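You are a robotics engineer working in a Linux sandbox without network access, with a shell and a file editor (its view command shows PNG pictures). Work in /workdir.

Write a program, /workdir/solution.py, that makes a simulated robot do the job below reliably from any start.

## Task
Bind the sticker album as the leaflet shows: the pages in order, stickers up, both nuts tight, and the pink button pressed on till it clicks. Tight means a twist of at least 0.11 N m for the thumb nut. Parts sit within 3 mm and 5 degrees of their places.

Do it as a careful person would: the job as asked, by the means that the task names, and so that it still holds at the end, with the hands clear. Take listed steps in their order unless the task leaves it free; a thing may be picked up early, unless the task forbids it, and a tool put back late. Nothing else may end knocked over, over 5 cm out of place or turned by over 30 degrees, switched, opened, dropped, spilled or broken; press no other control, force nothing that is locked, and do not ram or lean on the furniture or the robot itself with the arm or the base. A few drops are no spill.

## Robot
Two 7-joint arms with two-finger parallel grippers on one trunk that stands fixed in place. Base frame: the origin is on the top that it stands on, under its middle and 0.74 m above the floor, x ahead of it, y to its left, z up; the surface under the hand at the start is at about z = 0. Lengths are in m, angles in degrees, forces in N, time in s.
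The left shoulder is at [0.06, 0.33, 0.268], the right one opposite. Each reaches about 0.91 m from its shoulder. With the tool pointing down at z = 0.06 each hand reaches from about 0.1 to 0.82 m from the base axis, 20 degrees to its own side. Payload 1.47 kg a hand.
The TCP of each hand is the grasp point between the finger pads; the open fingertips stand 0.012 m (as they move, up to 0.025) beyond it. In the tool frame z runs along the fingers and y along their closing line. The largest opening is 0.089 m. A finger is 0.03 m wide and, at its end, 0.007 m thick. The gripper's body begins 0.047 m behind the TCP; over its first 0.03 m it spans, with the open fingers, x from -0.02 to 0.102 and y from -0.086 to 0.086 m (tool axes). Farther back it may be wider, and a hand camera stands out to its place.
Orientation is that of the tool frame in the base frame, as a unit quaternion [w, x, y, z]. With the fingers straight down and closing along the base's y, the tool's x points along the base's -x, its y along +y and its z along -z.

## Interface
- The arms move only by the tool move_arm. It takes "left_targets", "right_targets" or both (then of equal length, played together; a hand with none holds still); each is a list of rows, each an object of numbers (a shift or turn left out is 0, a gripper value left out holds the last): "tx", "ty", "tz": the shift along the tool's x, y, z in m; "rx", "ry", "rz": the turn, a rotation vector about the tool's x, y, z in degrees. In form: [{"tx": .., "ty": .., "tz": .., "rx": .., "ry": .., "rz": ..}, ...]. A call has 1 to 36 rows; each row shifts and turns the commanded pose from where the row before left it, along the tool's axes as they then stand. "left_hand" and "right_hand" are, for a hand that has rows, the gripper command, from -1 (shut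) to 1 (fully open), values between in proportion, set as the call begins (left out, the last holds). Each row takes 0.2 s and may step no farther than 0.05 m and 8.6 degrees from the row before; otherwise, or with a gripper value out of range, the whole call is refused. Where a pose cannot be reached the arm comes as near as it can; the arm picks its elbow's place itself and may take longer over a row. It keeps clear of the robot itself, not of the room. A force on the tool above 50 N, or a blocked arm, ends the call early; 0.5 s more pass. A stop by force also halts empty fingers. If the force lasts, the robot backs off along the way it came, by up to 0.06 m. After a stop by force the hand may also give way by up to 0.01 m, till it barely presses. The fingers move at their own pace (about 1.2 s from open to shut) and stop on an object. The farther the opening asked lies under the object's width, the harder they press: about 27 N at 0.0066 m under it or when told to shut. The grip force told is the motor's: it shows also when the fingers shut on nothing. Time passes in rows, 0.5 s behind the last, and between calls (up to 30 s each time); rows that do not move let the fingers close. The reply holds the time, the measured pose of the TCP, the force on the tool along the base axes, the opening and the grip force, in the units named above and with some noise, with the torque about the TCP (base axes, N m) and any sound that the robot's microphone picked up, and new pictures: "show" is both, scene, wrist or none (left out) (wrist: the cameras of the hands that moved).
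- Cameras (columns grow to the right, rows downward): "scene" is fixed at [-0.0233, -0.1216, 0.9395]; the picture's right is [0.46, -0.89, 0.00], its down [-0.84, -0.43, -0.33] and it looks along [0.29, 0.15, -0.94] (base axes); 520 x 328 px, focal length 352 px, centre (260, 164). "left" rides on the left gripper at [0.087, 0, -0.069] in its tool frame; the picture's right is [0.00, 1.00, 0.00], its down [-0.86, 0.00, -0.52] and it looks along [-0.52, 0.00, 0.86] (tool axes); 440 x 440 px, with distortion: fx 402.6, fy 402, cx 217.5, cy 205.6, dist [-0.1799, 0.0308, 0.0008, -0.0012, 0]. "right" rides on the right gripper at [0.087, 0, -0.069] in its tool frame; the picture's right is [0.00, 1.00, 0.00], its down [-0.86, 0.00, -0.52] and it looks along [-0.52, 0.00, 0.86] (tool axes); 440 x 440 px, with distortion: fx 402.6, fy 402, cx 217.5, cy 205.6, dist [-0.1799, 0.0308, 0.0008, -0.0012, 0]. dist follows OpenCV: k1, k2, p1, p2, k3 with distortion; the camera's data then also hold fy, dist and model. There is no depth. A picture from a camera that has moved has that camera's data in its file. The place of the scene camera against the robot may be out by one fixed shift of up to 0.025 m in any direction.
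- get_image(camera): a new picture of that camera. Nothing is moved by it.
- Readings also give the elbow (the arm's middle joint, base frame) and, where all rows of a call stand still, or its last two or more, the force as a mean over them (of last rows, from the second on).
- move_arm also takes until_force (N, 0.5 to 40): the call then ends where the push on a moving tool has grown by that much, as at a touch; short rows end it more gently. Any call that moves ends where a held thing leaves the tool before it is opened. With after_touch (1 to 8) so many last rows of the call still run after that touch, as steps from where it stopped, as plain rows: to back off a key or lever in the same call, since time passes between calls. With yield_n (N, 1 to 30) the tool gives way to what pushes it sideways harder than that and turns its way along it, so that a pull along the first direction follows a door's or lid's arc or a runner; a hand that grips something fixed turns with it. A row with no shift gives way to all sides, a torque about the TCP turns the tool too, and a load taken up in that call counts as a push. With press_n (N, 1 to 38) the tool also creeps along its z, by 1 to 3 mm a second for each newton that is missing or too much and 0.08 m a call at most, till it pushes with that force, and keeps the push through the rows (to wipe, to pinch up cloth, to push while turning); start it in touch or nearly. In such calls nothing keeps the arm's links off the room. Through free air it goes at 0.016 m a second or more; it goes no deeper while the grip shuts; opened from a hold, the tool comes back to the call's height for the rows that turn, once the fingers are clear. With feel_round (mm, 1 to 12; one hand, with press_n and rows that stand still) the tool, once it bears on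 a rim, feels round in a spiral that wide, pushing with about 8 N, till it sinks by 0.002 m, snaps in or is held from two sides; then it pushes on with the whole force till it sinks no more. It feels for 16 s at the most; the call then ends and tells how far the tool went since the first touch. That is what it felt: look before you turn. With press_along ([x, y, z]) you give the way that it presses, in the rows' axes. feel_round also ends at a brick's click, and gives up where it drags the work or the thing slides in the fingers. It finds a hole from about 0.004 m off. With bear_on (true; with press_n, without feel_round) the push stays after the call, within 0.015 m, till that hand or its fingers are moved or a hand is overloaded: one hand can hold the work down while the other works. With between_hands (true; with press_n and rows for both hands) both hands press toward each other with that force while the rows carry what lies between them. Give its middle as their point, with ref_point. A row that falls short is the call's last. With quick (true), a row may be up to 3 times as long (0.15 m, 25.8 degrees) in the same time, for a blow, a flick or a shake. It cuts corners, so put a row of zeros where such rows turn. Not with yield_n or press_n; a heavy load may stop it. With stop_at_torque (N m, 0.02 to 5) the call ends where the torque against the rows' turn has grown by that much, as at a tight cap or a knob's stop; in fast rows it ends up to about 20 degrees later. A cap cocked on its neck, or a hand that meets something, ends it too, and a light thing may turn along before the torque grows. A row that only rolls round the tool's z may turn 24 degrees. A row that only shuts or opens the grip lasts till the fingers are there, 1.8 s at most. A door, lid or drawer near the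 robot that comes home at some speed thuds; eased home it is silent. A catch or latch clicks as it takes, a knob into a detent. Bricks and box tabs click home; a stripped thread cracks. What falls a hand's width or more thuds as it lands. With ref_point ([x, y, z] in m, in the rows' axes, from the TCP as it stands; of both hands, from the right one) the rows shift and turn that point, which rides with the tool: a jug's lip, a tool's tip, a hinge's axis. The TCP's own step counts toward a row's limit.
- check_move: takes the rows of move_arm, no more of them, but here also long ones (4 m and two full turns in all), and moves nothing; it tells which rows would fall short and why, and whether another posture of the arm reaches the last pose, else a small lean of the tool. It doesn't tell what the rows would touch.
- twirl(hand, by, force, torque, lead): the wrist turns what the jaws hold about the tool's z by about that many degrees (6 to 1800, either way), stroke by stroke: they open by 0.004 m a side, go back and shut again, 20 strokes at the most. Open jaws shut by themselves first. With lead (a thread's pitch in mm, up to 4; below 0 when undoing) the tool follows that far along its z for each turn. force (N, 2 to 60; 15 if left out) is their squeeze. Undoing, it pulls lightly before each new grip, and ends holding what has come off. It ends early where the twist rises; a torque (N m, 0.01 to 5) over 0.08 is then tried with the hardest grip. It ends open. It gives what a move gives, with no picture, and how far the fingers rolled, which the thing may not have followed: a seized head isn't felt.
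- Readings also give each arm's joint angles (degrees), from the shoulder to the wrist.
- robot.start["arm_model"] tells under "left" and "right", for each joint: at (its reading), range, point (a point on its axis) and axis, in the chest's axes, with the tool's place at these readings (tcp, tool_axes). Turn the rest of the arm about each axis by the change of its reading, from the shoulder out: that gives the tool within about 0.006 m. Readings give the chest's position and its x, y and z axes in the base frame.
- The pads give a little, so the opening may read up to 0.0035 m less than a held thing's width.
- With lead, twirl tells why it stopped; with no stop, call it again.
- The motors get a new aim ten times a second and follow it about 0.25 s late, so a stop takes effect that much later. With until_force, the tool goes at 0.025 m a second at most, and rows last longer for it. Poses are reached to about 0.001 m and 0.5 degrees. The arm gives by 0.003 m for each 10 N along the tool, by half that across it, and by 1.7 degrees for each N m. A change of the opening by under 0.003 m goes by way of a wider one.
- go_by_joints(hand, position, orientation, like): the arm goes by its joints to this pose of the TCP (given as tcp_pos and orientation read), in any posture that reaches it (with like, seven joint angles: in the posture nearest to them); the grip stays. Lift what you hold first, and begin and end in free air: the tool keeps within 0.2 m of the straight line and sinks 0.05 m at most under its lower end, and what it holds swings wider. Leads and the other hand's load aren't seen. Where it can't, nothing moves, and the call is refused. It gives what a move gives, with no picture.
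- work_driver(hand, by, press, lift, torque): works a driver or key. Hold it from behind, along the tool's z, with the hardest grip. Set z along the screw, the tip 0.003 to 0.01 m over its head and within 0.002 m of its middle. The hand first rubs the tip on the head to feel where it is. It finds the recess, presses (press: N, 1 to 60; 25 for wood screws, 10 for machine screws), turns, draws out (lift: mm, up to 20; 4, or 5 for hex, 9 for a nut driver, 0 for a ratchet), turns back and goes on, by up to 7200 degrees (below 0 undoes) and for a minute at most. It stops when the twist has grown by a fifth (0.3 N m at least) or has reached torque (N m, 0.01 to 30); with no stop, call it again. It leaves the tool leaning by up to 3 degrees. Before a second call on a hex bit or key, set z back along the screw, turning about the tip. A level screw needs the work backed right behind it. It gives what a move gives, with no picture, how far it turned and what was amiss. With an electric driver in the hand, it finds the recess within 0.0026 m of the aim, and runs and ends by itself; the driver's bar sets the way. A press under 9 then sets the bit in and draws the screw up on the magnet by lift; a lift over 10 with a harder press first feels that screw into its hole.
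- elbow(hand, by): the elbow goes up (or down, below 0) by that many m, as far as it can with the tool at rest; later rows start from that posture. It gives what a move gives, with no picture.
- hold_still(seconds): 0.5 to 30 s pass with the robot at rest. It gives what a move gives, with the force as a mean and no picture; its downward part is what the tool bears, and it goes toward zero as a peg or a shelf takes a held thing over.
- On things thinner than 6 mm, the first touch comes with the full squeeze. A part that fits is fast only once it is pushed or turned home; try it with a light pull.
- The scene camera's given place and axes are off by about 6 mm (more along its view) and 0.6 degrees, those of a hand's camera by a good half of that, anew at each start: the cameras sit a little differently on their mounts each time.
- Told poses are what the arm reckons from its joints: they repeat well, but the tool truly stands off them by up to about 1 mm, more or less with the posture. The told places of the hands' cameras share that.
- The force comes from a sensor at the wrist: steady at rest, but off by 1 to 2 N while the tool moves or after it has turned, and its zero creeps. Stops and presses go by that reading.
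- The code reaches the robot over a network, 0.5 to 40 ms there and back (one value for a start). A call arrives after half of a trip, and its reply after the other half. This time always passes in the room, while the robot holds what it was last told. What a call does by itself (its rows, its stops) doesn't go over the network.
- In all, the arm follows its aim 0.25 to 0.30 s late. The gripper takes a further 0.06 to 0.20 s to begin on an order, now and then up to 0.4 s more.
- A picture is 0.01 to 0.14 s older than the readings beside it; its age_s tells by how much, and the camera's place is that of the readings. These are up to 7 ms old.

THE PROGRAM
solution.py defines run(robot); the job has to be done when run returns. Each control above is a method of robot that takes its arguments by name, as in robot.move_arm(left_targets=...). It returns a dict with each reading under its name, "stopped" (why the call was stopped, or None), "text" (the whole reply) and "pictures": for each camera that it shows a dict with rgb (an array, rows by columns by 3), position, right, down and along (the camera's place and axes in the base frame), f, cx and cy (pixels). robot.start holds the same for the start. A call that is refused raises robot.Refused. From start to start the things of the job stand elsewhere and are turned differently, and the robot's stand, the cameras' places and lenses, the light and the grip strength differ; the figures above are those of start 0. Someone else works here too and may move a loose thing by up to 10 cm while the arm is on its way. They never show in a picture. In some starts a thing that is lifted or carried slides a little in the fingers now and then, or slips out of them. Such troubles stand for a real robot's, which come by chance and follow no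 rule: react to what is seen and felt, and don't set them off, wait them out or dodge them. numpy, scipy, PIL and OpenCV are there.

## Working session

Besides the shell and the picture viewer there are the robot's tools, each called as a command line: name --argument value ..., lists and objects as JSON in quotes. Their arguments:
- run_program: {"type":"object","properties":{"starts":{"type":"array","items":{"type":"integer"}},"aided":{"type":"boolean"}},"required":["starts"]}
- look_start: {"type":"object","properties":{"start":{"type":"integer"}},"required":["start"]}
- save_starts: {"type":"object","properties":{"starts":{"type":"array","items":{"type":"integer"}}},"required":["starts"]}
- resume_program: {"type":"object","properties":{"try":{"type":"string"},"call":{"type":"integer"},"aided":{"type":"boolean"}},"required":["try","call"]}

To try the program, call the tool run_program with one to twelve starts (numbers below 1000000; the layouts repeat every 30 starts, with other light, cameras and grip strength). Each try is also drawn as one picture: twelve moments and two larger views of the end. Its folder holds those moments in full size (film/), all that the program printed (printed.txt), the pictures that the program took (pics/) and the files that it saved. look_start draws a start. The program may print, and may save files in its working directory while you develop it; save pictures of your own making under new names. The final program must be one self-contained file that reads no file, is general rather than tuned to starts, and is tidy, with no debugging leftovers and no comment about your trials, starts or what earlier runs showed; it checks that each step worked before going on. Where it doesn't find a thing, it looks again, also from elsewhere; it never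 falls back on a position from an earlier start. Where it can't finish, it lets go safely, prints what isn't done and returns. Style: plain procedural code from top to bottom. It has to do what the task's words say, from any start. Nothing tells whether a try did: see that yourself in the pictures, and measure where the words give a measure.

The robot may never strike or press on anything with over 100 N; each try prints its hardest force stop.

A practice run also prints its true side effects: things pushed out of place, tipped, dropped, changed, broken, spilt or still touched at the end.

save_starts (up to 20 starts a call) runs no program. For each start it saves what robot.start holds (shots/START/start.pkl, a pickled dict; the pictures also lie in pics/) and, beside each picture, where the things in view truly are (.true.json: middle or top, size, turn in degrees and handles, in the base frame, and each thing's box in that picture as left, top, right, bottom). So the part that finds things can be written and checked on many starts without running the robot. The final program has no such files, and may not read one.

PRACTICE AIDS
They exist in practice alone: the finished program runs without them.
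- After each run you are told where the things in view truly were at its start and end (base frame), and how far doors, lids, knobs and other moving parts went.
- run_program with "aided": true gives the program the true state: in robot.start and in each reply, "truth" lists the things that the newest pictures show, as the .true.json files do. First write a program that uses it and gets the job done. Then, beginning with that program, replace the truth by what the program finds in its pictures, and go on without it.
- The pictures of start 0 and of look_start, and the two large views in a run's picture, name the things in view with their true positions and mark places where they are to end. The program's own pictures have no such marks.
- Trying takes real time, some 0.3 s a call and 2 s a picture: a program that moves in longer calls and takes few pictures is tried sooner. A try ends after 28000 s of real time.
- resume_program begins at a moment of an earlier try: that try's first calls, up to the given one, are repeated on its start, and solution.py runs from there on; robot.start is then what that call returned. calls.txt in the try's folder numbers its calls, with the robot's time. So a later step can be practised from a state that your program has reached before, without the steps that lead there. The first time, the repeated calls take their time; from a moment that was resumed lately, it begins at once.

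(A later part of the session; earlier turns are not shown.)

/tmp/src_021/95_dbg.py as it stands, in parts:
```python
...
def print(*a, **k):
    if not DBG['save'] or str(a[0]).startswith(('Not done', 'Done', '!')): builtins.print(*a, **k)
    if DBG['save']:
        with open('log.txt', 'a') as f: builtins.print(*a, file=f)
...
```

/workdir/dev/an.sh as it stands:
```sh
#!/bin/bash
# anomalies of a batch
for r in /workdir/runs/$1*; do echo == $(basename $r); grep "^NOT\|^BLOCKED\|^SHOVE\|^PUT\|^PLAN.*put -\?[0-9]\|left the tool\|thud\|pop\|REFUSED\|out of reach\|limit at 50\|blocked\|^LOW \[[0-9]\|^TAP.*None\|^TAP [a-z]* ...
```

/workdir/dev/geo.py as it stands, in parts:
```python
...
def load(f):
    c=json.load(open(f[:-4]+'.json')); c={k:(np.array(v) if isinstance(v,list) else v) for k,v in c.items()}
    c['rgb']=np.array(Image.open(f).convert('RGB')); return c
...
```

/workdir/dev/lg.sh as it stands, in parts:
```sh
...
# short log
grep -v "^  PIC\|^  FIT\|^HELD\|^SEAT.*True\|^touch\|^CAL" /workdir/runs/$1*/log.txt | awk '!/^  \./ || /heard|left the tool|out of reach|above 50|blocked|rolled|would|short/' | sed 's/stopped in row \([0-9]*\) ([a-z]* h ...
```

```bash
cd /workdir && dev/an.sh 033 | cut -c1-140 | head -150
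```

```text
== 033_start244
== 033_start245
PLAN nut 1.25 right yaw 135 lean 25 put 25 held [11.   0.  21.7] left 0
REFUSED it found no way there; nothing moved [92.0 216.9 150.0 | -17.4 -17.4 -45.0]
  .293 551s r swing<travel [109.8 159.4 150.1] y118 s10 right hand out of reach, approached as far as the arm can: row 4 (row 4: t
PLAN nut 1.28 right yaw 120 lean 25 put 25 held [11.  -0.  21.7] left 0
REFUSED it found no way there; nothing moved [92.1 217.0 150.0 | -21.5 -12.2 -60.0]
  .294 551s r swing<travel [109.9 159.4 150.2] y118 s10 right hand out of reach, approached as far as the arm can: row 1 (row 1: t
PLAN nut 1.31 right yaw 105 lean 25 put 25 held [11.   0.  21.7] left 0
REFUSED it found no way there; nothing moved [92.4 217.1 150.0 | -24.1 -6.3 -75.0]
  .295 552s r swing<travel [109.9 159.4 150.2] y118 s10 right hand out of reach, approached as far as the arm can: row 1 (row 1: t
PLAN nut 1.78 right yaw -90 lean -40 put -40 held [-9.3  0.  23.6] left 0
REFUSED it found no way there; nothing moved [92.6 208.2 150.0 | -40.0 -0.0 90.0]
  .296 553s r swing<travel [109.8 159.4 150.2] y118 s10 right hand out of reach, approached as far as the arm can: row 1 (row 1: t
PLAN nut 1.79 right yaw 150 lean 25 put 25 held [ 6.9  0.  23.6] left 0
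REFUSED it found no way there; nothing moved [95.8 214.4 150.0 | -12.2 -21.5 -30.0]
  .297 554s r swing<travel [109.8 159.4 150.2] y118 s10 right hand out of reach, approached as far as the arm can: row 1 (row 1: t
PLAN nut 1.81 right yaw -75 lean -40 put -40 held [-9.3  0.  23.6] left 0
REFUSED it found no way there; nothing moved [94.7 208.5 150.0 | -38.4 -9.6 105.0]
  .298 555s r swing<travel [109.8 159.4 150.2] y118 s10 right hand out of reach, approached as far as the arm can: row 1 (row 1: t
PLAN nut 1.84 right yaw -60 lean -40 put -40 held [-9.3  0.  23.6] left 0
REFUSED it found no way there; nothing moved [96.6 209.3 150.0 | -33.8 -18.7 120.0]
  .299 556s r swing<travel [109.8 159.4 150.2] y118 s10 right hand out of reach, approached as far as the arm can: row 1 (row 1: t
PLAN nut 2.49 left yaw 105 lean 25 put 25 held [11.   0.  21.7] left 0
  .311 578s l carry_low<fetch_round [266.0 244.1 48.7] y144 s9 the held thing left the tool
PLAN nut 1.22 right yaw -135 lean 0 put 0 held [ 9.  -0.  19.5] left 0
PLAN button 1.03 left yaw -180 lean 0 put 0 held [ 9.   0.  19.8] left 0
== 033_start248
PLAN nut 6.73 left yaw 0 lean 0 put -65 held [-9.  0. 20.] left 115
PLAN nut 0.98 left yaw 131 lean 15 put -15 held [ 0.8  0.  20.3] left 16
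  .347 663s l rise<carry_low [429.2 209.0 48.6] y165 s0 the held thing left the tool
  .371 699s l carry_low<fetch_round [405.0 174.4 83.1] y141 s0 the held thing left the tool
PLAN nut 0.78 left yaw -150 lean 0 put 0 held [-9.   0.  19.7] left 0
== 033_start249
TAP nut [1.6 0.  0. ] 0.7 [0.  0.3 0.5]
TAP nut [-1.6  0.   0. ] 1.5 [ 0.5  0.4 -0.7]
TAP nut [3. 0. 0.] 0.8 [-0.1  0.8  0.5]
TAP nut [2.6 1.5 0. ] 0.6 [-0.2  0.4 -1.2]
TAP nut [1.5 2.6 0. ] 0.8 [-0.2  0.9  0.2]
TAP nut [-1.5  2.6  0. ] 0.9 [ 0.   0.6 -1.3]
TAP nut [-2.6  1.5  0. ] 1.0 [-0.3  0.  -1.1]
TAP nut [-3.  0.  0.] 0.8 [-0.3  0.2 -1.4]
TAP nut [-2.6 -1.5  0. ] 2.3 [ 0.2  0.3 -0.8]
TAP nut [-1.5 -2.6  0. ] 4.2 [ 0.7  0.8 -0.3]
PLAN button 1.41 left yaw 2 lean 0 put -65 held [-9.   0.  17.6] left 26
== 033_start255
PLAN nut 1.15 right yaw 120 lean 25 put 25 held [10.6  0.  20.8] left 0
REFUSED it found no way there; nothing moved [89.7 223.7 150.0 | -21.5 -12.2 -60.0]
  .294 571s r swing<travel [110.3 157.0 149.9] y111 s8 right hand out of reach, approached as far as the arm can: row 2 (row 2: th
PLAN nut 1.18 right yaw 105 lean 25 put 25 held [10.6  0.  20.8] left 0
REFUSED it found no way there; nothing moved [89.9 223.8 150.0 | -24.1 -6.3 -75.0]
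  .295 572s r swing<travel [110.3 157.0 150.0] y111 s8 right hand out of reach, approached as far as the arm can: row 1 (row 1: th
PLAN nut 1.38 right yaw 135 lean 25 put 25 held [ 6.5 -0.  22.7] left 0
REFUSED it found no way there; nothing moved [92.7 220.4 150.0 | -17.4 -17.4 -45.0]
  .296 573s r swing<travel [109.9 158.4 150.3] y111 s8 right hand out of reach, approached as far as the arm can: row 1 (row 1: th
PLAN nut 2.36 left yaw 105 lean 25 put 25 held [10.6  0.  20.8] left 0
== 033_start257
  .147 209s r rise<seat_miss [322.4 9.8 76.4] y-90 s0 the held thing left the tool
== 033_start258
REFUSED it found no way there; nothing moved [146.0 162.3 150.0 | -0.0 0.0 -46.8]
PLAN nut 1.17 right yaw 105 lean 25 put 25 held [10.6  0.  20.7] left 0
REFUSED it found no way there; nothing moved [77.8 233.6 150.0 | -24.1 -6.3 -75.0]
  .286 586s r swing<travel [160.2 201.9 149.9] y139 s9 right hand out of reach, approached as far as the arm can: row 4 (row 4: th
PLAN nut 1.39 right yaw 120 lean 25 put 25 held [ 6.5  0.  22.6] left 0
REFUSED it found no way there; nothing moved [79.9 229.6 150.0 | -21.5 -12.2 -60.0]
  .287 587s r swing<travel [160.4 201.8 149.9] y139 s9 right hand out of reach, approached as far as the arm can: row 1 (row 1: th
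PLAN nut 2.35 left yaw 105 lean 25 put 25 held [10.6  0.  20.7] left 0
REFUSED it found no way there; nothing moved [79.1 233.6 150.0 | -24.1 -6.3 -75.0]
  .290 612s l swing<travel [146.2 284.0 191.7] y102 s21 left hand out of reach, approached as far as the arm can: row 15 (row 15: 
PLAN nut 2.64 left yaw 120 lean 25 put 25 held [ 6.5  0.  22.6] left 0
REFUSED it found no way there; nothing moved [81.2 229.6 150.0 | -21.5 -12.2 -60.0]
  .291 613s l swing<travel [146.2 284.1 191.7] y102 s21 left hand out of reach, approached as far as the arm can: row 1 (row 1: th
PLAN nut 1.22 right yaw 105 lean 25 put 25 held [10.8  0.  21.1] left 0
REFUSED it found no way there; nothing moved [77.8 233.9 150.0 | -24.1 -6.3 -75.0]
  .307 637s r swing<travel [106.6 146.0 150.4] y108 s2 right hand out of reach, approached as far as the arm can: row 1 (row 1: th
PLAN nut 1.46 right yaw 120 lean 25 put 25 held [ 6.6  0.  23. ] left 0
REFUSED it found no way there; nothing moved [79.9 229.9 150.0 | -21.5 -12.2 -60.0]
  .308 638s r swing<travel [106.7 145.9 150.5] y108 s2 right hand out of reach, approached as far as the arm can: row 1 (row 1: th
PLAN nut 2.80 left yaw 105 lean 25 put 25 held [10.8  0.  21.1] left 0
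REFUSED it found no way there; nothing moved [79.1 233.8 150.0 | -24.1 -6.3 -75.0]
  .310 662s l swing<travel [145.8 283.0 191.3] y102 s21 left hand out of reach, approached as far as the arm can: row 15 (row 15: 
PLAN nut 3.10 left yaw 120 lean 25 put 25 held [ 6.6  0.  23. ] left 0
REFUSED it found no way there; nothing moved [81.2 229.8 150.0 | -21.5 -12.2 -60.0]
  .311 664s l swing<travel [145.9 283.1 191.4] y102 s20 left hand out of reach, approached as far as the arm can: row 1 (row 1: th
PLAN nut 1.20 right yaw 105 lean 25 put 25 held [10.7  0.  21. ] left 0
REFUSED it found no way there; nothing moved [77.9 233.7 150.0 | -24.1 -6.3 -75.0]
  .327 688s r swing<travel [106.9 145.5 150.5] y108 s2 right hand out of reach, approached as far as the arm can: row 1 (row 1: th
PLAN nut 1.44 right yaw 120 lean 25 put 25 held [ 6.6  0.  22.9] left 0
REFUSED it found no way there; nothing moved [80.0 229.7 150.0 | -21.5 -12.2 -60.0]
  .328 689s r swing<travel [106.9 145.1 150.3] y108 s2 right hand out of reach, approached as far as the arm can: row 1 (row 1: th
PLAN nut 3.19 left yaw 105 lean 25 put 25 held [10.7  0.  21. ] left 0
REFUSED it found no way there; nothing moved [79.2 233.6 150.0 | -24.1 -6.3 -75.0]
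  .330 714s l swing<travel [145.0 283.0 191.1] y102 s20 left hand out of reach, approached as far as the arm can: row 15 (row 15: 
PLAN nut 3.48 left yaw 120 lean 25 put 25 held [ 6.6  0.  22.9] left 0
REFUSED it found no way there; nothing moved [81.3 229.6 150.0 | -21.5 -12.2 -60.0]
  .331 715s l swing<travel [143.5 281.5 189.7] y103 s20 left hand out of reach, approached as far as the arm can: row 1 (row 1: th
REFUSED it found no way there; nothing moved [109.3 137.9 150.0 | -0.0 0.0 -71.8]
PLAN nut 1.23 right yaw 105 lean 25 put 25 held [10.8  0.  21.2] left 0
REFUSED it found no way there; nothing moved [77.9 233.9 150.0 | -24.1 -6.3 -75.0]
  .347 739s r swing<travel [106.8 145.7 150.2] y108 s2 right hand out of reach, approached as far as the arm can: row 1 (row 1: th
PLAN nut 1.47 right yaw 120 lean 25 put 25 held [ 6.7  0.  23.1] left 0
REFUSED it found no way there; nothing moved [79.9 229.8 150.0 | -21.5 -12.2 -60.0]
  .348 740s r swing<travel [106.7 145.7 150.1] y108 s2 right hand out of reach, approached as far as the arm can: row 1 (row 1: th
PLAN nut 3.62 left yaw 105 lean 25 put 25 held [10.8  0.  21.2] left 0
REFUSED it found no way there; nothing moved [79.1 233.8 150.0 | -24.1 -6.3 -75.0]
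  .350 764s l swing<travel [146.5 284.6 192.1] y102 s20 left hand out of reach, approached as far as the arm can: row 15 (row 15: 
PLAN nut 3.91 left yaw 120 lean 25 put 25 held [ 6.7  0.  23.1] left 0
REFUSED it found no way there; nothing moved [81.2 229.8 150.0 | -21.5 -12.2 -60.0]
  .351 764s l swing<travel [146.5 284.7 192.0] y102 s20 left hand out of reach, approached as far as the arm can: row 1 (row 1: th
PLAN nut 1.21 right yaw 105 lean 25 put 25 held [10.7  0.  21. ] left 0
REFUSED it found no way there; nothing moved [77.9 233.8 150.0 | -24.1 -6.3 -75.0]
  .367 788s r swing<travel [106.5 145.1 150.4] y108 s2 right hand out of reach, approached as far as the arm can: row 1 (row 1: th
PLAN nut 1.44 right yaw 120 lean 25 put 25 held [ 6.6  0.  22.9] left 0
REFUSED it found no way there; nothing moved [80.0 229.8 150.0 | -21.5 -12.2 -60.0]
  .368 789s r swing<travel [106.5 145.0 150.4] y108 s2 right hand out of reach, approached as far as the arm can: row 1 (row 1: th
PLAN nut 3.99 left yaw 105 lean 25 put 25 held [10.7  0.  21. ] left 0
REFUSED it found no way there; nothing moved [79.2 233.7 150.0 | -24.1 -6.3 -75.0]
  .370 813s l swing<travel [147.1 284.6 191.8] y102 s20 left hand out of reach, approached as far as the arm can: row 15 (row 15: 
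PLAN nut 4.28 left yaw 120 lean 25 put 25 held [ 6.6  0.  22.9] left 0
REFUSED it found no way there; nothing moved [81.3 229.7 150.0 | -21.5 -12.2 -60.0]
  .371 814s l swing<travel [147.2 284.7 191.9] y102 s20 left hand out of reach, approached as far as the arm can: row 1 (row 1: th
REFUSED it found no way there; nothing moved [109.3 138.0 150.0 | -0.0 0.0 -71.8]
PLAN nut 1.18 right yaw 105 lean 25 put 25 held [10.6  0.  20.8] left 0
REFUSED it found no way there; nothing moved [77.9 233.6 150.0 | -24.1 -6.3 -75.0]
  .387 839s r swing<travel [106.6 145.8 150.3] y108 s2 right hand out of reach, approached as far as the arm can: row 1 (row 1: th
PLAN nut 1.41 right yaw 120 lean 25 put 25 held [ 6.5  0.  22.7] left 0
REFUSED it found no way there; nothing moved [79.9 229.6 150.0 | -21.5 -12.2 -60.0]
  .388 840s r swing<travel [106.5 145.7 150.3] y108 s2 right hand out of reach, approached as far as the arm can: row 1 (row 1: th
PLAN nut 4.36 left yaw 105 lean 25 put 25 held [10.6  0.  20.8] left 0
REFUSED it found no way there; nothing moved [79.2 233.5 150.0 | -24.1 -6.3 -75.0]
  .390 864s l swing<travel [145.4 283.6 190.6] y102 s20 left hand out of reach, approached as far as the arm can: row 15 (row 15: 
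PLAN nut 4.65 left yaw 120 lean 25 put 25 held [ 6.5  0.  22.7] left 0
REFUSED it found no way there; nothing moved [81.2 229.5 150.0 | -21.5 -12.2 -60.0]
  .391 865s l swing<travel [143.9 281.6 189.6] y103 s21 left hand out of reach, approached as far as the arm can: row 1 (row 1: th
REFUSED it found no way there; nothing moved [109.3 137.8 150.0 | -0.0 0.0 -71.8]
PLAN nut 1.24 right yaw 105 lean 25 put 25 held [10.8  0.  21.2] left 0
REFUSED it found no way there; nothing moved [77.8 233.8 150.0 | -24.1 -6.3 -75.0]
  .407 891s r swing<travel [106.5 145.3 150.4] y108 s2 right hand out of reach, approached as far as the arm can: row 1 (row 1: th
PLAN nut 1.48 right yaw 120 lean 25 put 25 held [ 6.7  0.  23.2] left 0
REFUSED it found no way there; nothing moved [79.8 229.8 150.0 | -21.5 -12.2 -60.0]
  .408 892s r swing<travel [106.6 145.2 150.5] y108 s2 right hand out of reach, approached as far as the arm can: row 1 (row 1: th
PLAN nut 4.83 left yaw 105 lean 25 put 25 held [10.8  0.  21.2] left 0
REFUSED it found no way there; nothing moved [79.0 233.7 150.0 | -24.1 -6.3 -75.0]
  .410 916s l swing<travel [145.2 283.4 191.4] y102 s20 left hand out of reach, approached as far as the arm can: row 15 (row 15: 
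PLAN nut 5.13 left yaw 120 lean 25 put 25 held [ 6.7  0.  23.2] left 0
REFUSED it found no way there; nothing moved [81.1 229.7 150.0 | -21.5 -12.2 -60.0]
  .411 917s l swing<travel [143.5 281.6 189.2] y103 s21 left hand out of reach, approached as far as the arm can: row 1 (row 1: th
REFUSED it found no way there; nothing moved [109.2 138.0 150.0 | -0.0 0.0 -71.8]
PLAN nut 1.20 right yaw 105 lean 25 put 25 held [10.7  0.  21. ] left 0
REFUSED it found no way there; nothing moved [78.0 233.9 150.0 | -24.1 -6.3 -75.0]
```

```bash
cd /workdir && awk '/^STATE nut-40/{f=1} f' runs/033_start266/log.txt | grep -v "^  PIC\|^  FIT" | sed 's/stopped in row \([0-9]*\) ([a-z]* hand): the force on the tool changed.*/TOUCH/; s/np.float64//g; s/el[-0-9.]* J4,7=[-0-9,]* J5,6=[-0-9,]*//' | cut -c1-190 | head -110
```

```text
STATE nut-40 at call 304
  .305 566s l rise<park [389.1 71.8 149.7] y90 s0 e [-0.7  0.6 -0.3] F [0.0, 0.0, 0.0] g0.0/23  
  .306 569s l swing<park [450.3 509.3 380.2] y90 s0 e [ 0.3 -0.8  0.2] F [-0.2, 0.1, 0.1] g0.0/23  
  .307 572s r swing<travel [500.9 -11.6 150.6] y-144 s0 e [0.3 0.2 0.6] F [0.1, -0.4, 0.1] g88.8/0  
  .308 574s r travel<measure_round [501.2 -11.4 81.2] y-144 s0 e [0.6 0.4 0.7] F [0.6, -0.3, 0.3] g88.8/0  
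  .309 574s r look<measure_round [500.7 -11.8 80.7] y-144 s0 e [ 0.1 -0.   0.2] F [0.3, -0.5, 0.1] g88.8/0  
  .310 577s l set_gap<measure_round [449.8 510.5 379.9] y90 s0 e [-0.2  0.4 -0.1] F [-0.3, -0.1, 0.0] g88.8/0  
  .311 578s r rise<park [500.3 -12.3 150.6] y-144 s0 e [-0.3 -0.5  0.6] F [0.2, -0.4, -0.3] g88.8/0  
  .312 581s r swing<park [450.1 -340.5 380.0] y-90 s0 e [ 0.1 -0.5  0. ] F [0.1, -0.4, 0.4] g88.8/0  
  .313 584s l swing<travel [301.2 138.3 150.1] y141 s0 e [-0.2 -0.2  0.1] F [-0.6, 0.0, 0.1] g88.8/0  
  .314 585s l travel<measure_round [301.1 138.5 80.1] y141 s0 e [-0.3 -0.  -0.4] F [-0.7, 0.0, 0.3] g88.8/0  
  .315 586s l look<measure_round [301.0 138.6 80.2] y141 s0 e [-0.4  0.1 -0.3] F [-0.4, 0.0, 0.3] g88.8/0  
  .316 587s l rise<travel [300.9 138.4 150.4] y141 s0 e [-0.5 -0.1  0.4] F [-0.8, -0.1, 0.1] g88.8/0  
  .317 587s l swing<travel [301.6 141.2 150.3] y142 s0 e [0.1 0.1 0.3] F [-0.4, -0.2, 0.5] g88.8/0  
  .318 588s l travel<measure_round [301.7 140.9 80.5] y142 s0 e [ 0.2 -0.2 -0. ] F [-0.7, -0.4, 0.0] g88.8/0  
  .319 589s l look<measure_round [301.4 141.1 80.4] y142 s0 e [-0.1 -0.  -0.1] F [-0.4, -0.3, 0.1] g88.8/0  
  .320 590s l rise<travel [301.3 141.1 150.0] y142 s0 e [-0.2 -0.   0. ] F [-0.5, 0.0, 0.1] g88.8/0  
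  .321 592s l swing<travel [372.6 -24.6 300.0] y90 s0 e [ 0.1 -0.3  0. ] F [-0.6, -0.4, 0.0] g88.8/0  
  .322 593s l look<sightings [372.6 -24.7 300.0] y90 s0 e [ 0.1 -0.4  0. ] F [0.0, -0.1, 0.0] g88.8/0  
  .323 594s l swing<travel [449.1 73.4 149.5] y147 s0 e [ 0.7  0.6 -0.5] F [-0.4, 0.2, 0.5] g88.8/0  
  .324 596s l travel<measure_round [448.2 72.6 80.4] y146 s0 e [-0.2 -0.2 -0.1] F [-0.9, -0.4, 0.4] g88.8/0  
  .325 596s l look<measure_round [447.9 72.8 80.7] y146 s0 e [-0.5 -0.   0.2] F [-0.7, -0.2, 0.4] g88.8/0  
  .326 598s l rise<travel [448.3 72.8 150.3] y146 s0 e [-0.1 -0.   0.3] F [-0.6, -0.1, 0.2] g88.8/0  
  .327 599s l swing<travel [448.5 72.8 149.9] y-169 s0 e [ 0.1 -0.  -0.1] F [-0.7, -0.3, 0.5] g88.8/0  
  .328 600s l travel<measure_round [448.8 72.4 80.0] y-169 s0 e [ 0.4 -0.4 -0.5] F [-0.5, -0.5, 0.4] g88.8/0  
  .329 601s l look<measure_round [448.6 72.7 80.3] y-169 s0 e [ 0.2 -0.1 -0.2] F [-0.6, -0.2, 0.2] g88.8/0  
  .330 602s l rise<travel [448.4 72.5 150.6] y-169 s0 e [-0.  -0.3  0.6] F [-0.6, -0.1, 0.2] g88.8/0  
  .331 605s l swing<travel [448.0 72.4 150.3] y101 s0 e [-0.4 -0.4  0.3] F [-0.4, -0.1, -0.2] g88.8/0  
  .332 606s l travel<measure_round [448.7 72.3 80.0] y102 s0 e [ 0.3 -0.5 -0.5] F [-0.1, -0.2, 0.1] g88.8/0  
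  .333 607s l look<measure_round [448.5 72.5 80.2] y101 s0 e [ 0.1 -0.3 -0.3] F [-0.3, -0.1, -0.2] g88.8/0  
ROUND nut [48, 49, 50] [447.3  72.2  15.2] tilt 2 to 25 err 0.08 cost -5.2 next ((8.5), 51) [1.0, 1.0, 1.0]
PLAN nut -4.59 left yaw -150 lean 0 put None held [ 0.   0.  19.8] left 0
  .334 610s l set_gap<fetch_round [448.4 72.4 80.0] y101 s0 e [-0.  -0.4 -0.5] F [-0.3, -0.1, 0.0] g28.0/0  
  .335 612s l rise<travel [448.3 72.9 150.1] y101 s0 e [-0.1  0.1  0.1] F [0.0, 0.1, 0.1] g28.0/0  
  .336 614s l swing<travel [447.7 72.1 149.6] y-150 s0 e [ 0.4 -0.1 -0.4] F [-0.4, -0.2, 0.1] g28.0/0  
  .337 616s l travel<fetch_round [447.3 72.1 80.0] y-150 s0 e [ 0.  -0.1  0. ] F [-0.3, -0.4, -0.2] g28.0/0  
  .338 617s l settle<grip_round [446.9 71.9 53.1] y-150 s0 e [-0.4 -0.3  0.1] F [-0.3, 0.0, 0.4] g28.0/0  
  .339 619s l feel<grip_round [447.0 72.3 35.2] y-150 s0 e [-0.3  0.1  0.2] F [0.1, -0.2, -0.1] g28.0/0  
  .340 620s l set_gap<grip_round [447.0 72.3 35.1] y-150 s0 e [-0.3  0.1  0.1] F [0.1, 0.0, 0.1] g18.8/22  
  .341 622s l rise<grip_round [447.0 72.0 47.3] y-150 s0 e [-0.3 -0.2  0.2] F [-0.1, -0.2, -0.4] g18.8/22  
  .342 623s l rise<carry_low [447.9 72.0 71.1] y-150 s0 e [ 0.6 -0.2  0.6] F [0.1, 0.0, -0.5] g18.8/6  
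LOW [] 20
  .343 627s l carry_low<fetch_round [389.8 151.3 85.9] y90 s0 e [ 0.1 -0.1  0.2] F [0.2, -0.1, -0.6] g18.8/22  
  .344 628s l set_on_pin<put_on_pin [389.2 111.5 85.3] y90 s0 e [-0.5 -0.1 -0.4] F [0.0, -0.3, -0.4] g18.8/22  
  .345 629s l settle<tap [389.7 112.3 71.3] y90 s0 e [-0.   0.7  0.2] F [0.3, -0.4, -0.4] g18.8/22  
  .346 630s l settle<tap [389.6 110.8 71.1] y90 s0 e [-0.1 -0.8  0. ] F [0.3, 0.0, -0.4] g18.8/22  
  .347 630s l settle<tap [389.3 111.6 71.0] y90 s0 e [-0.4 -0.  -0.1] F [0.4, 0.0, 0.0] g18.8/22  
  .348 632s l feel<tap [389.4 111.6 71.0] y90 s0 e [-0.3 -0.  -0. ] F [0.3, -0.2, 0.4] g18.8/22  TOUCH
REF nut -7.9
  .349 633s l rise<set_on_pin [389.1 111.4 85.4] y90 s0 e [-0.6 -0.2 -0.3] F [0.0, 0.0, -0.5] g18.8/22  
  .350 634s l set_on_pin<put_on_pin [389.5 152.0 86.1] y90 s0 e [-0.2  0.4  0.4] F [-0.2, -0.1, -0.2] g18.8/22  
  .351 634s l settle<tap [389.2 152.2 88.0] y90 s0 e [-0.5  0.6 -0. ] F [-0.2, -0.3, -0.4] g18.8/22  
  .352 635s l settle<tap [389.9 151.0 87.8] y90 s0 e [ 0.2 -0.6 -0.2] F [-0.1, -0.6, -0.5] g18.8/22  
  .353 636s l settle<tap [389.9 151.1 87.9] y90 s0 e [ 0.2 -0.5 -0.1] F [-0.1, -0.5, -0.5] g18.8/22  
  .354 636s l settle<tap [389.2 152.1 87.9] y90 s0 e [-0.5  0.5 -0.1] F [0.1, -0.3, -0.5] g18.8/22  
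  .355 637s l settle<tap [389.2 152.1 87.9] y90 s0 e [-0.5  0.5 -0.1] F [0.1, -0.4, -0.3] g18.8/22  
  .356 638s l settle<tap [390.7 151.7 88.6] y90 s0 e [1.  0.1 0.6] F [0.0, -0.1, -0.4] g18.8/22  
  .357 641s l feel<tap [390.3 151.7 79.0] y90 s0 e [0.6 0.1 0. ] F [-0.5, -0.2, 0.2] g18.8/22  TOUCH
TAP nut [0. 0. 0.] 1.0 [-0.5 -0.2  0.2]
  .358 642s l rise<set_on_pin [390.2 151.7 88.2] y90 s0 e [0.5 0.1 0.2] F [0.2, -0.1, -0.3] g18.8/22  
  .359 643s l settle<tap [391.8 151.5 88.2] y90 s0 e [ 0.5 -0.1  0.2] F [0.1, 0.0, -0.4] g18.8/22  
  .360 646s l feel<tap [391.5 151.4 79.8] y90 s0 e [ 0.2 -0.2 -0. ] F [-0.3, -0.1, 0.8] g18.8/22  TOUCH
TAP nut [1.6 0.  0. ] 0.2 [-0.3 -0.1  0.8]
  .361 647s l rise<set_on_pin [391.5 151.4 87.7] y90 s0 e [ 0.2 -0.2 -0.3] F [-0.2, 0.1, -0.1] g18.8/22  
  .362 648s l settle<tap [391.2 152.5 87.5] y90 s0 e [ 0.7 -0.5 -0.5] F [0.1, -0.1, -0.3] g18.8/22  
  .363 648s l settle<tap [390.6 153.1 87.7] y90 s0 e [ 0.1  0.1 -0.3] F [0.1, -0.1, -0.3] g18.8/22  
  .364 651s l feel<tap [390.6 153.0 79.7] y90 s0 e [ 0.1 -0.   0. ] F [-0.2, 0.4, 0.8] g18.8/22  TOUCH
TAP nut [0.8  1.39 0.  ] 0.3 [-0.2  0.4  0.8]
  .365 652s l rise<set_on_pin [390.2 153.4 87.9] y90 s0 e [-0.3  0.4 -0.1] F [0.2, 0.1, -0.2] g18.8/23  
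  .366 653s l settle<tap [389.0 153.7 87.8] y90 s0 e [ 0.1  0.7 -0.2] F [-0.1, 0.0, -0.5] g18.8/22  
  .367 654s l settle<tap [389.0 153.7 87.8] y90 s0 e [ 0.1  0.7 -0.2] F [0.0, 0.0, -0.3] g18.8/22  
  .368 654s l settle<tap [389.5 152.7 88.5] y90 s0 e [ 0.6 -0.3  0.5] F [0.0, 0.4, -0.1] g18.8/22  
  .369 655s l settle<tap [388.7 152.0 87.4] y90 s0 e [-0.2 -1.  -0.6] F [-0.1, 0.1, -0.2] g18.8/22  
  .370 656s l settle<tap [388.8 153.6 88.4] y90 s0 e [-0.1  0.6  0.4] F [0.0, 0.1, 0.0] g18.8/22  
  .371 657s l settle<tap [388.8 153.5 88.2] y90 s0 e [-0.1  0.5  0.2] F [-0.1, 0.1, -0.1] g18.8/23  
  .372 660s l feel<tap [390.4 151.9 79.1] y90 s0 e [ 1.5 -1.1  0. ] F [-1.0, -0.7, 5.1] g10.1/0  TOUCH
TAP nut [-0.8   1.39  0.  ] None [-1.  -0.7  5.1]
  .373 662s l rise<lay_down [389.2 153.2 106.8] y90 s0 e [ 0.3  0.2 -2.3] F [-0.2, 0.1, -0.1] g10.1/0  
  .374 663s l set_gap<sightings [389.3 153.1 106.9] y90 s0 e [ 0.4  0.1 -2.2] F [0.0, -0.1, -0.1] g88.8/0  
  .375 664s l rise<travel [388.9 152.8 148.0] y90 s0 e [-0.  -0.2 -2. ] F [-0.1, 0.1, 0.0] g88.8/0  
  .376 666s l swing<travel [371.9 -24.8 300.2] y90 s0 e [-0.6 -0.5  0.2] F [-0.2, -0.1, 0.1] g88.8/0  
  .377 666s l look<sightings [372.3 -24.3 300.0] y90 s0 e [-0.2  0.   0. ] F [-0.1, 0.2, 0.1] g88.8/0  
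  .378 669s l swing<travel [392.4 177.2 149.9] y155 s0 e [-0.1 -0.7 -0.1] F [-0.2, 0.2, 0.3] g88.8/0  
  .379 670s l travel<measure_round [392.5 177.5 80.8] y156 s0 e [-0.  -0.4  0.3] F [-0.3, 0.0, 0.5] g88.8/0  
  .380 671s l look<measure_round [392.4 177.1 81.1] y156 s0 e [-0.1 -0.8  0.6] F [-0.3, 0.0, 0.3] g88.8/0  
  .381 673s l rise<park [392.7 178.3 150.2] y156 s0 e [0.2 0.4 0.2] F [-0.2, 0.0, 0.0] g88.8/0  
  .382 676s l swing<park [450.2 510.5 380.0] y90 s0 e [0.2 0.4 0. ] F [-0.1, 0.0, -0.2] g88.8/0  
  .383 678s r swing<travel [372.6 244.4 300.4] y-90 s0 e [ 0.1 -0.1  0.4] F [-0.2, -0.5, 0.4] g88.8/0  
  .384 678s r look<sightings [372.4 244.4 300.7] y-90 s0 e [-0.1 -0.1  0.7] F [-0.3, -0.4, 0.4] g88.8/0  
  .385 681s r swing<park [450.8 -339.4 380.2] y-90 s0 e [0.8 0.6 0.2] F [-0.1, -0.6, 0.3] g88.8/0  
  .386 684s l swing<travel [391.9 131.8 149.8] y149 s0 e [ 0.6 -0.2 -0.2] F [-0.3, 0.0, 0.1] g88.8/0  
  .387 685s l travel<measure_round [391.7 132.0 80.3] y149 s0 e [ 0.4 -0.  -0.2] F [-0.4, 0.2, 0.7] g88.8/0  
  .388 686s l look<measure_round [391.4 132.1 80.5] y149 s0 e [ 0.1  0.1 -0. ] F [-0.3, 0.0, 0.4] g88.8/0  
  .389 687s l rise<travel [391.4 131.7 150.7] y149 s0 e [ 0.1 -0.3  0.7] F [-0.1, 0.2, 0.4] g88.8/0  
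  .390 691s l swing<travel [238.6 109.9 300.2] y-0 s0 e [ 0.5 -0.2  0.2] F [0.5, -0.2, -0.6] g88.8/0  
  .391 691s l look<sightings [238.7 110.0 300.0] y-0 s0 e [ 0.6 -0.1  0. ] F [0.5, 0.0, -0.6] g88.8/0  
  .392 695s l swing<travel [414.0 155.3 149.2] y154 s0 e [ 0.2  0.3 -0.8] F [-0.4, 0.0, 0.4] g88.8/0  
  .393 696s l travel<measure_round [414.1 154.6 80.6] y154 s0 e [ 0.3 -0.4  0.1] F [-0.2, -0.1, 0.4] g88.8/0  
  .394 697s l look<measure_round [414.1 154.7 80.5] y154 s0 e [ 0.3 -0.3 -0. ] F [-0.1, 0.0, 0.6] g88.8/0  
  .395 698s l rise<travel [413.9 155.1 149.8] y154 s0 e [ 0.1  0.1 -0.2] F [-0.3, 0.0, 0.3] g88.8/0  
  .396 699s l swing<travel [356.9 109.8 249.5] y180 s0 e [ 0.  -0.3 -0.5] F [-0.3, -0.1, 0.0] g88.8/0  
  .397 700s l look<sightings [356.7 109.8 249.6] y180 s0 e [-0.2 -0.3 -0.4] F [-0.2, 0.2, 0.0] g88.8/0  
  .398 701s l swing<travel [382.3 157.5 149.8] y152 s0 e [-0.   0.1 -0.2] F [-0.2, 0.3, 0.4] g88.8/0  
  .399 702s l travel<measure_round [382.5 158.0 80.0] y152 s0 e [ 0.2  0.6 -0.5] F [-0.1, -0.1, 0.7] g88.8/0  
  .400 703s l look<measure_round [382.3 158.1 80.2] y152 s0 e [-0.   0.7 -0.3] F [-0.1, 0.0, 0.4] g88.8/0  
  .401 704s l rise<travel [381.7 157.5 149.7] y152 s0 e [-0.6  0.1 -0.3] F [0.0, 0.1, 0.2] g88.8/0  
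  .402 706s l swing<travel [382.9 157.6 149.6] y-163 s0 e [ 0.6  0.2 -0.4] F [-0.3, 0.1, 0.3] g88.8/0  
  .403 707s l travel<measure_round [382.4 156.8 80.7] y-163 s0 e [ 0.1 -0.6  0.2] F [-0.3, 0.2, 0.5] g88.8/0  
  .404 708s l look<measure_round [382.3 156.9 80.9] y-163 s0 e [-0.  -0.5  0.4] F [-0.2, 0.1, 0.4] g88.8/0  
  .405 709s l rise<travel [382.2 157.2 150.3] y-163 s0 e [-0.1 -0.2  0.3] F [-0.2, 0.5, 0.3] g88.8/0  
```

```bash
cd /workdir && awk '/^  \.405 /{f=1} f' runs/033_start266/log.txt | grep -v "^  FIT\|rise<travel\|swing<travel\|travel<measure\|settle<" | sed 's/stopped in row \([0-9]*\) ([a-z]* hand): the force on the tool changed.*/TOUCH/; s/np.float64//g; s/el[-0-9.]* J4,7=[-0-9,]* J5,6=[-0-9,]*//; s/ e \(None\|\[[^]]*\]\)//' | cut -c1-170 | head -70; sed -n '/^  \.342 /p;/^  \.343 /p;/^  \.348 /p;/^  \.372 /p' runs/033_start266/log.txt
```

```text
  .408 713s l look<measure_round [382.5 157.1 80.4] y107 s0 F [0.0, -0.2, 0.0] g88.8/0  
  PIC 60
ROUND nut [58, 59, 60] [389.4 151.6  47.4] tilt 1 to -26 err 0.13 cost 5.6 next ((16.7), 55) [1.0, 1.0, 1.0]
PLAN nut -4.86 left yaw -180 lean 0 put None held [ 0.   0.  17.3] left 0
  .409 719s l set_gap<fetch_round [382.5 157.1 80.4] y107 s0 F [-0.2, -0.1, 0.2] g28.0/0  
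  .412 723s l travel<fetch_round [389.9 151.5 109.3] y-180 s0 F [0.2, 0.5, 0.4] g28.0/0  
  .414 727s l feel<grip_round [389.8 151.8 64.8] y180 s0 F [-0.3, 0.0, 0.2] g28.0/0  
  .415 728s l set_gap<grip_round [389.8 151.9 64.8] y-180 s0 F [-0.4, 0.2, 0.5] g18.5/27  
  .416 730s l rise<grip_round [389.2 151.8 76.4] y-180 s0 F [-0.4, 0.0, -2.0] g18.5/27  
  .417 730s l rise<carry_low [389.0 151.9 81.7] y-180 s0 F [-0.3, 0.0, -1.6] g18.5/27  
LOW [] 15
  .418 734s l carry_low<fetch_round [389.2 151.4 85.3] y90 s0 F [0.1, 0.0, -1.9] g18.5/27  
  .419 734s l set_on_pin<put_on_pin [389.5 111.0 84.7] y90 s0 F [-0.1, -0.2, -2.0] g18.5/27  
  .421 737s l feel<tap [389.3 110.8 68.5] y90 s0 F [-0.1, -0.2, -1.6] g18.5/26  TOUCH
REF nut -7.9
  .422 738s l rise<set_on_pin [389.5 111.2 85.5] y90 s0 F [0.2, -0.3, -1.7] g18.5/27  
  .423 739s l set_on_pin<put_on_pin [389.4 151.4 85.3] y90 s0 F [0.0, -0.1, -1.9] g18.5/27  
  .425 744s l feel<tap [390.3 151.1 68.6] y90 s0 F [-0.2, -0.1, -1.5] g18.5/27  TOUCH
TAP nut [0. 0. 0.] 8.9 [-0.2 -0.1 -1.5]
  .426 745s l rise<carry_low [389.2 151.4 81.6] y90 s0 F [0.1, 0.2, -1.7] g18.5/26  
LOW [] 13
  .427 748s l carry_low<put_on_pin [380.6 -33.7 61.9] y131 s0 F [3.8, 11.8, 20.4] g17.9/26  
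  .430 755s l travel<carry_low [373.8 -34.7 64.8] y131 s0 F [0.9, 0.7, 1.9] g18.5/27  TOUCH
  .431 756s l feel<lay_down [372.9 -34.4 64.9] y131 s1 F [0.5, 1.2, 0.4] g18.5/26  TOUCH
  .432 757s l set_gap<lay_down [372.6 -34.6 64.4] y131 s0 F [0.2, 0.2, 0.4] g30.5/0  
  .433 758s l rise<lay_down [372.6 -34.8 93.6] y131 s0 F [-0.2, 0.1, -0.1] g30.5/0  
  .434 760s l set_gap<sightings [372.6 -34.8 93.4] y131 s0 F [-0.1, 0.2, -0.2] g88.5/0  
  .437 763s l look<sightings [373.2 -24.0 300.5] y90 s0 F [-0.1, 0.0, -0.3] g88.5/0  
  PIC 61
  .438 766s l swing<park [450.5 509.0 380.0] y90 s0 F [0.0, 0.2, -0.1] g88.5/0  
  .441 771s r look<measure_round [374.4 -25.4 80.4] y-136 s0 F [-0.2, -0.6, 0.4] g88.8/0  
  PIC 62
  .445 776s r look<measure_round [301.2 -78.0 80.9] y-134 s0 F [-0.1, -0.6, 0.2] g88.8/0  
  PIC 63
  .448 780s r look<sightings [373.1 244.1 300.0] y-90 s0 F [-0.4, -0.8, 0.7] g88.8/0  
  PIC 64
  .451 786s r look<measure_round [298.6 -127.5 81.0] y-140 s0 F [-0.1, -0.8, 0.2] g88.8/0  
  PIC 65
  .455 790s r look<measure_round [371.3 -74.4 80.6] y-140 s0 F [0.1, -0.5, 0.3] g88.8/0  
  PIC 66
  .456 791s r rise<park [371.3 -74.5 150.5] y-140 s0 F [-0.1, -0.8, 0.3] g88.8/0  
  .457 794s r swing<park [450.3 -340.1 380.4] y-90 s0 F [-0.4, -0.6, 0.3] g88.8/0  
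  .459 797s l look<sightings [237.7 110.1 300.6] y0 s0 F [0.2, 0.0, -1.0] g88.5/0  
  PIC 67
  .460 799s l swing<park [450.6 508.1 380.6] y90 s0 F [-0.4, 0.1, -0.2] g88.5/0  
  .463 803s r look<measure_round [396.5 -49.6 80.4] y-140 s0 F [0.1, -0.6, 0.1] g88.8/0  
  PIC 68
  .467 808s r look<measure_round [326.2 -103.8 80.3] y-140 s0 F [0.0, -0.6, 0.3] g88.8/0  
  PIC 69
  .468 809s r rise<park [325.6 -104.5 149.8] y-140 s0 F [-0.1, -0.7, 0.0] g88.8/0  
  .469 811s r swing<park [450.1 -340.1 380.9] y-90 s0 F [0.0, -0.4, 0.1] g88.8/0  
  .471 816s l look<sightings [357.2 110.4 250.5] y180 s0 F [-0.5, 0.3, 0.0] g88.5/0  
  PIC 70
  .472 820s l swing<park [450.0 510.4 380.2] y90 s0 F [-0.4, 0.0, -0.2] g88.5/0  
  .475 824s r look<measure_round [363.3 -52.0 80.8] y-137 s0 F [0.1, -0.5, 0.3] g88.8/0  
  PIC 71
  .479 829s r look<measure_round [362.8 -52.0 80.7] y-93 s0 F [-0.2, -0.7, 0.3] g88.8/0  
  PIC 72
  .483 834s r look<measure_round [363.1 -51.8 80.6] y178 s0 F [0.0, -0.6, 0.4] g88.8/0  
  PIC 73
ROUND nut [71, 72] [371.6 -35.8  48.6] tilt 5 to 52 err 0.16 cost 8.9 next ((18.3), 54) [1.0, 1.0]
PLAN nut -4.91 right yaw -135 lean 0 put None held [ 0.  -0.  17.3] left 0
  .484 840s r set_gap<fetch_round [363.1 -51.8 80.5] y178 s0 F [0.2, -0.6, 0.3] g28.0/0  
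  .487 844s r travel<fetch_round [372.3 -36.2 110.9] y-135 s0 F [0.0, -0.7, 0.4] g28.0/0  
  .494 851s r feel<grip_round [370.7 -35.8 65.3] y-135 s0 F [0.1, 0.0, 0.2] g28.0/0  
  .495 852s r set_gap<grip_round [370.6 -35.7 65.3] y-135 s0 F [-0.2, 0.2, 0.5] g18.5/26  
  .496 854s r rise<grip_round [371.3 -35.7 76.9] y-135 s0 F [0.2, 0.0, -1.8] g18.5/26  
LOW [] 12
  .497 857s r carry_low<fetch_round [389.0 150.2 84.1] y-90 s0 F [-0.1, -0.1, -1.5] g18.5/26  
  .498 858s r set_on_pin<put_on_pin [388.5 110.1 83.9] y-90 s0 F [0.0, -0.1, -1.6] g18.5/26  
  .342 623s l rise<carry_low [447.9 72.0 71.1] y-150 s0 e [ 0.6 -0.2  0.6] F [0.1, 0.0, -0.5] g18.8/6 el0.28 J4,7=129,67 J5,6=-5,38 
  .343 627s l carry_low<fetch_round [389.8 151.3 85.9] y90 s0 e [ 0.1 -0.1  0.2] F [0.2, -0.1, -0.6] g18.8/22 el0.31 J4,7=147,-63 J5,6=1,36 
  .348 632s l feel<tap [389.4 111.6 71.0] y90 s0 e [-0.3 -0.  -0. ] F [0.3, -0.2, 0.4] g18.8/22 el0.30 J4,7=144,-56 J5,6=-1,34 stopped in row 4 (left hand): the force on the tool changed by as much as was asked; the commanded pose now lies on the row's line, as far along as the tool got
  .372 660s l feel<tap [390.4 151.9 79.1] y90 s0 e [ 1.5 -1.1  0. ] F [-1.0, -0.7, 5.1] g10.1/0 el0.31 J4,7=148,-63 J5,6=1,35 stopped in row 13 (left hand): the force on the tool changed by as much as was asked; the commanded pose now lies on the row's line, as far along as the tool got
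```

View /workdir/runs/033_start266/film.png

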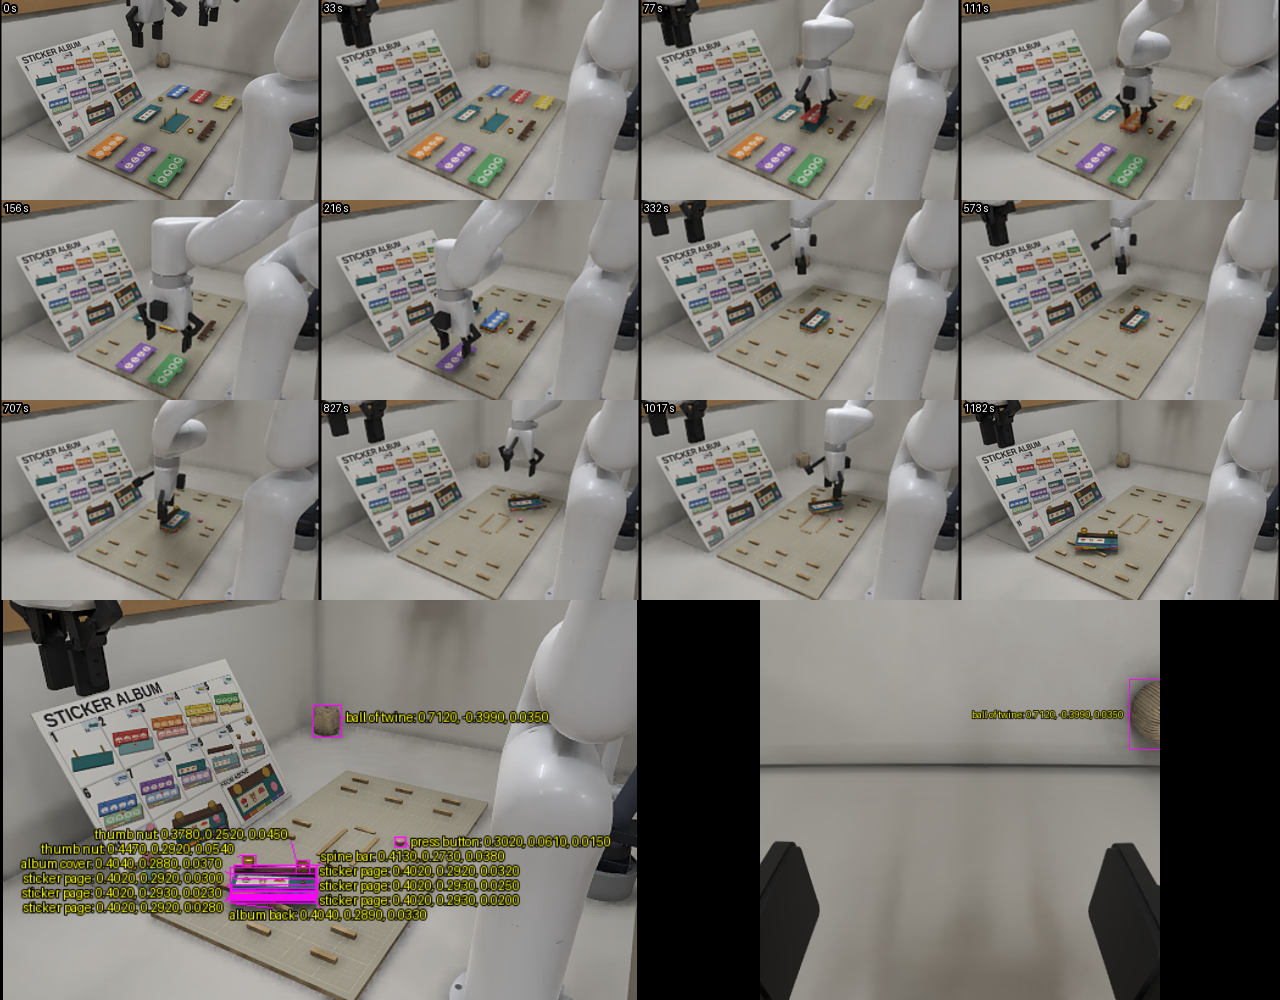

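```bash
cd /workdir && for f in runs/0[23]*/log.txt; do awk -v f=$(basename $(dirname $f)) '/^REF/{if(s)print f, s; s=""; if($3=="None"||$3+0<-2||$3+0>2){s=$2" ref "$3":"}} /^TAP/{if(s){n=split($0,a,"]"); split(a[2],b," "); s=s" "b[1]}} END{if(s)print f, s}' $f; done; echo; grep "out of reach" runs/033_start258/log.txt | sed 's/ e None.*J5,6=[-0-9,]* / /' | cut -c1-420 | sed -n '1p;3p;5p'; grep "out of reach" runs/033_start245/log.txt | head -1| sed 's/ e None.*J5,6=[-0-9,]* / /' | cut -c1-420; grep -n "STATE" runs/033_start258/log.txt; sed -n '/^  \.284 /,/^  \.290 /p' runs/033_start258/log.txt | cut -c1-150; python3 - <<'E'
import pickle,glob
s=pickle.load(open(glob.glob('/workdir/shots/*/start.pkl')[0],'rb'))
import numpy as np
np.set_printoptions(precision=3,suppress=True)
m=s['arm_model']['left']
for k in m: print(k, np.array(m[k]).tolist())
E
```

```text
030_start221 nut ref -4.2: 4.3
033_start266 nut ref -7.9: 1.0 0.2 0.3 None
033_start266 nut ref -7.9: 8.9
033_start266 nut ref -8.1: 8.8
033_start266 nut ref -3.7: 10.2
033_start266 nut ref -3.4: 9.0

  .286 586s r swing<travel [160.2 201.9 149.9] y139 s9 right hand out of reach, approached as far as the arm can: row 4 (row 4: the arm would meet the other arm; short by 0.005 m and 2.0 degrees)
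  .290 612s l swing<travel [146.2 284.0 191.7] y102 s21 left hand out of reach, approached as far as the arm can: row 15 (row 15: the arm would meet the robot's body; short by 0.007 m and 0.0 degrees)
  .307 637s r swing<travel [106.6 146.0 150.4] y108 s2 right hand out of reach, approached as far as the arm can: row 1 (row 1: the arm would meet the other arm; short by 0.017 m and 4.0 degrees)
  .293 551s r swing<travel [109.8 159.4 150.1] y118 s10 right hand out of reach, approached as far as the arm can: row 4 (row 4: the arm would meet the other arm; short by 0.014 m and 5.0 degrees)
59:STATE cal at call 33
337:STATE  at call 203
399:STATE nut-40 at call 255
  .284 583s r set_gap<fetch_round [207.4 182.9 126.6] y158 s0 e [-0.1 -0.4  0.1] F [1.0, 0.6, 0.0] g27.5/0 el-0.21 J4,7=110,106 J5,6=-15,52 
  .285 584s r rise<travel [207.4 183.4 150.1] y158 s0 e [-0.1  0.1  0.1] F [1.1, 0.5, 0.3] g27.5/0 el-0.21 J4,7=109,105 J5,6=-13,55 
REFUSED it found no way there; nothing moved [77.8 233.6 150.0 | -24.1 -6.3 -75.0]
  .286 586s r swing<travel [160.2 201.9 149.9] y139 s9 e None F [0.8, -0.2, 0.4] g27.5/0 el-0.22 J4,7=112,120 J5,6=-3,48 right hand out of reach, appr
PLAN nut 1.39 right yaw 120 lean 25 put 25 held [ 6.5  0.  22.6] left 0
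REFUSED it found no way there; nothing moved [79.9 229.6 150.0 | -21.5 -12.2 -60.0]
  .287 587s r swing<travel [160.4 201.8 149.9] y139 s9 e None F [0.1, 0.1, 0.0] g27.5/0 el-0.22 J4,7=112,120 J5,6=-3,48 right hand out of reach, appro
PLAN nut 2.35 left yaw 105 lean 25 put 25 held [10.6  0.  20.7] left 0
  .288 589s l set_gap<fetch_round [450.5 511.2 380.0] y90 s0 e [ 0.5 -0.1  0. ] F [-0.2, -0.2, -0.1] g27.9/0 el0.34 J4,7=101,-113 J5,6=-2,87 
  .289 594s r swing<park [449.9 -339.9 380.1] y-90 s0 e [-0.1  0.1  0.1] F [-1.1, -0.6, -0.4] g27.5/0 el-0.33 J4,7=109,-91 J5,6=-1,88 
REFUSED it found no way there; nothing moved [79.1 233.6 150.0 | -24.1 -6.3 -75.0]
  .290 612s l swing<travel [146.2 284.0 191.7] y102 s21 e None F [0.1, -0.1, 0.2] g27.9/0 el0.46 J4,7=168,-42 J5,6=0,98 left hand out of reach, approa
at [34.68, -9.31, 5.36, 112.9, 0.97, 76.28, -140.25]
range [[-175.0, 175.0], [-116.0, 118.0], [-175.0, 175.0], [-3.0, 181.0], [-175.0, 175.0], [-95.0, 178.0], [-175.0, 175.0]]
point [[0.06, 0.33, 0.0], [0.06, 0.33, 0.0], [0.021, 0.357, 0.2892], [0.0606, 0.3236, 0.2976], [0.3298, 0.0981, 0.2923], [0.3298, 0.0981, 0.2923], [0.3883, 0.0493, 0.1954]]
axis [[0.0, 0.0, -1.0], [0.5691, 0.8223, 0.0], [0.1331, -0.0921, -0.9868], [0.6423, 0.7663, 0.0151], [-0.7471, 0.6216, 0.2356], [0.6393, 0.7689, -0.0013], [-0.0004, 0.0021, 1.0]]
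slides [False, False, False, False, False, False, False]
tcp [0.3883, 0.049, 0.0456]
tool_axes [[-1.0, -0.0001, -0.0004], [-0.0001, 1.0, -0.0021], [0.0004, -0.0021, -1.0]]
```

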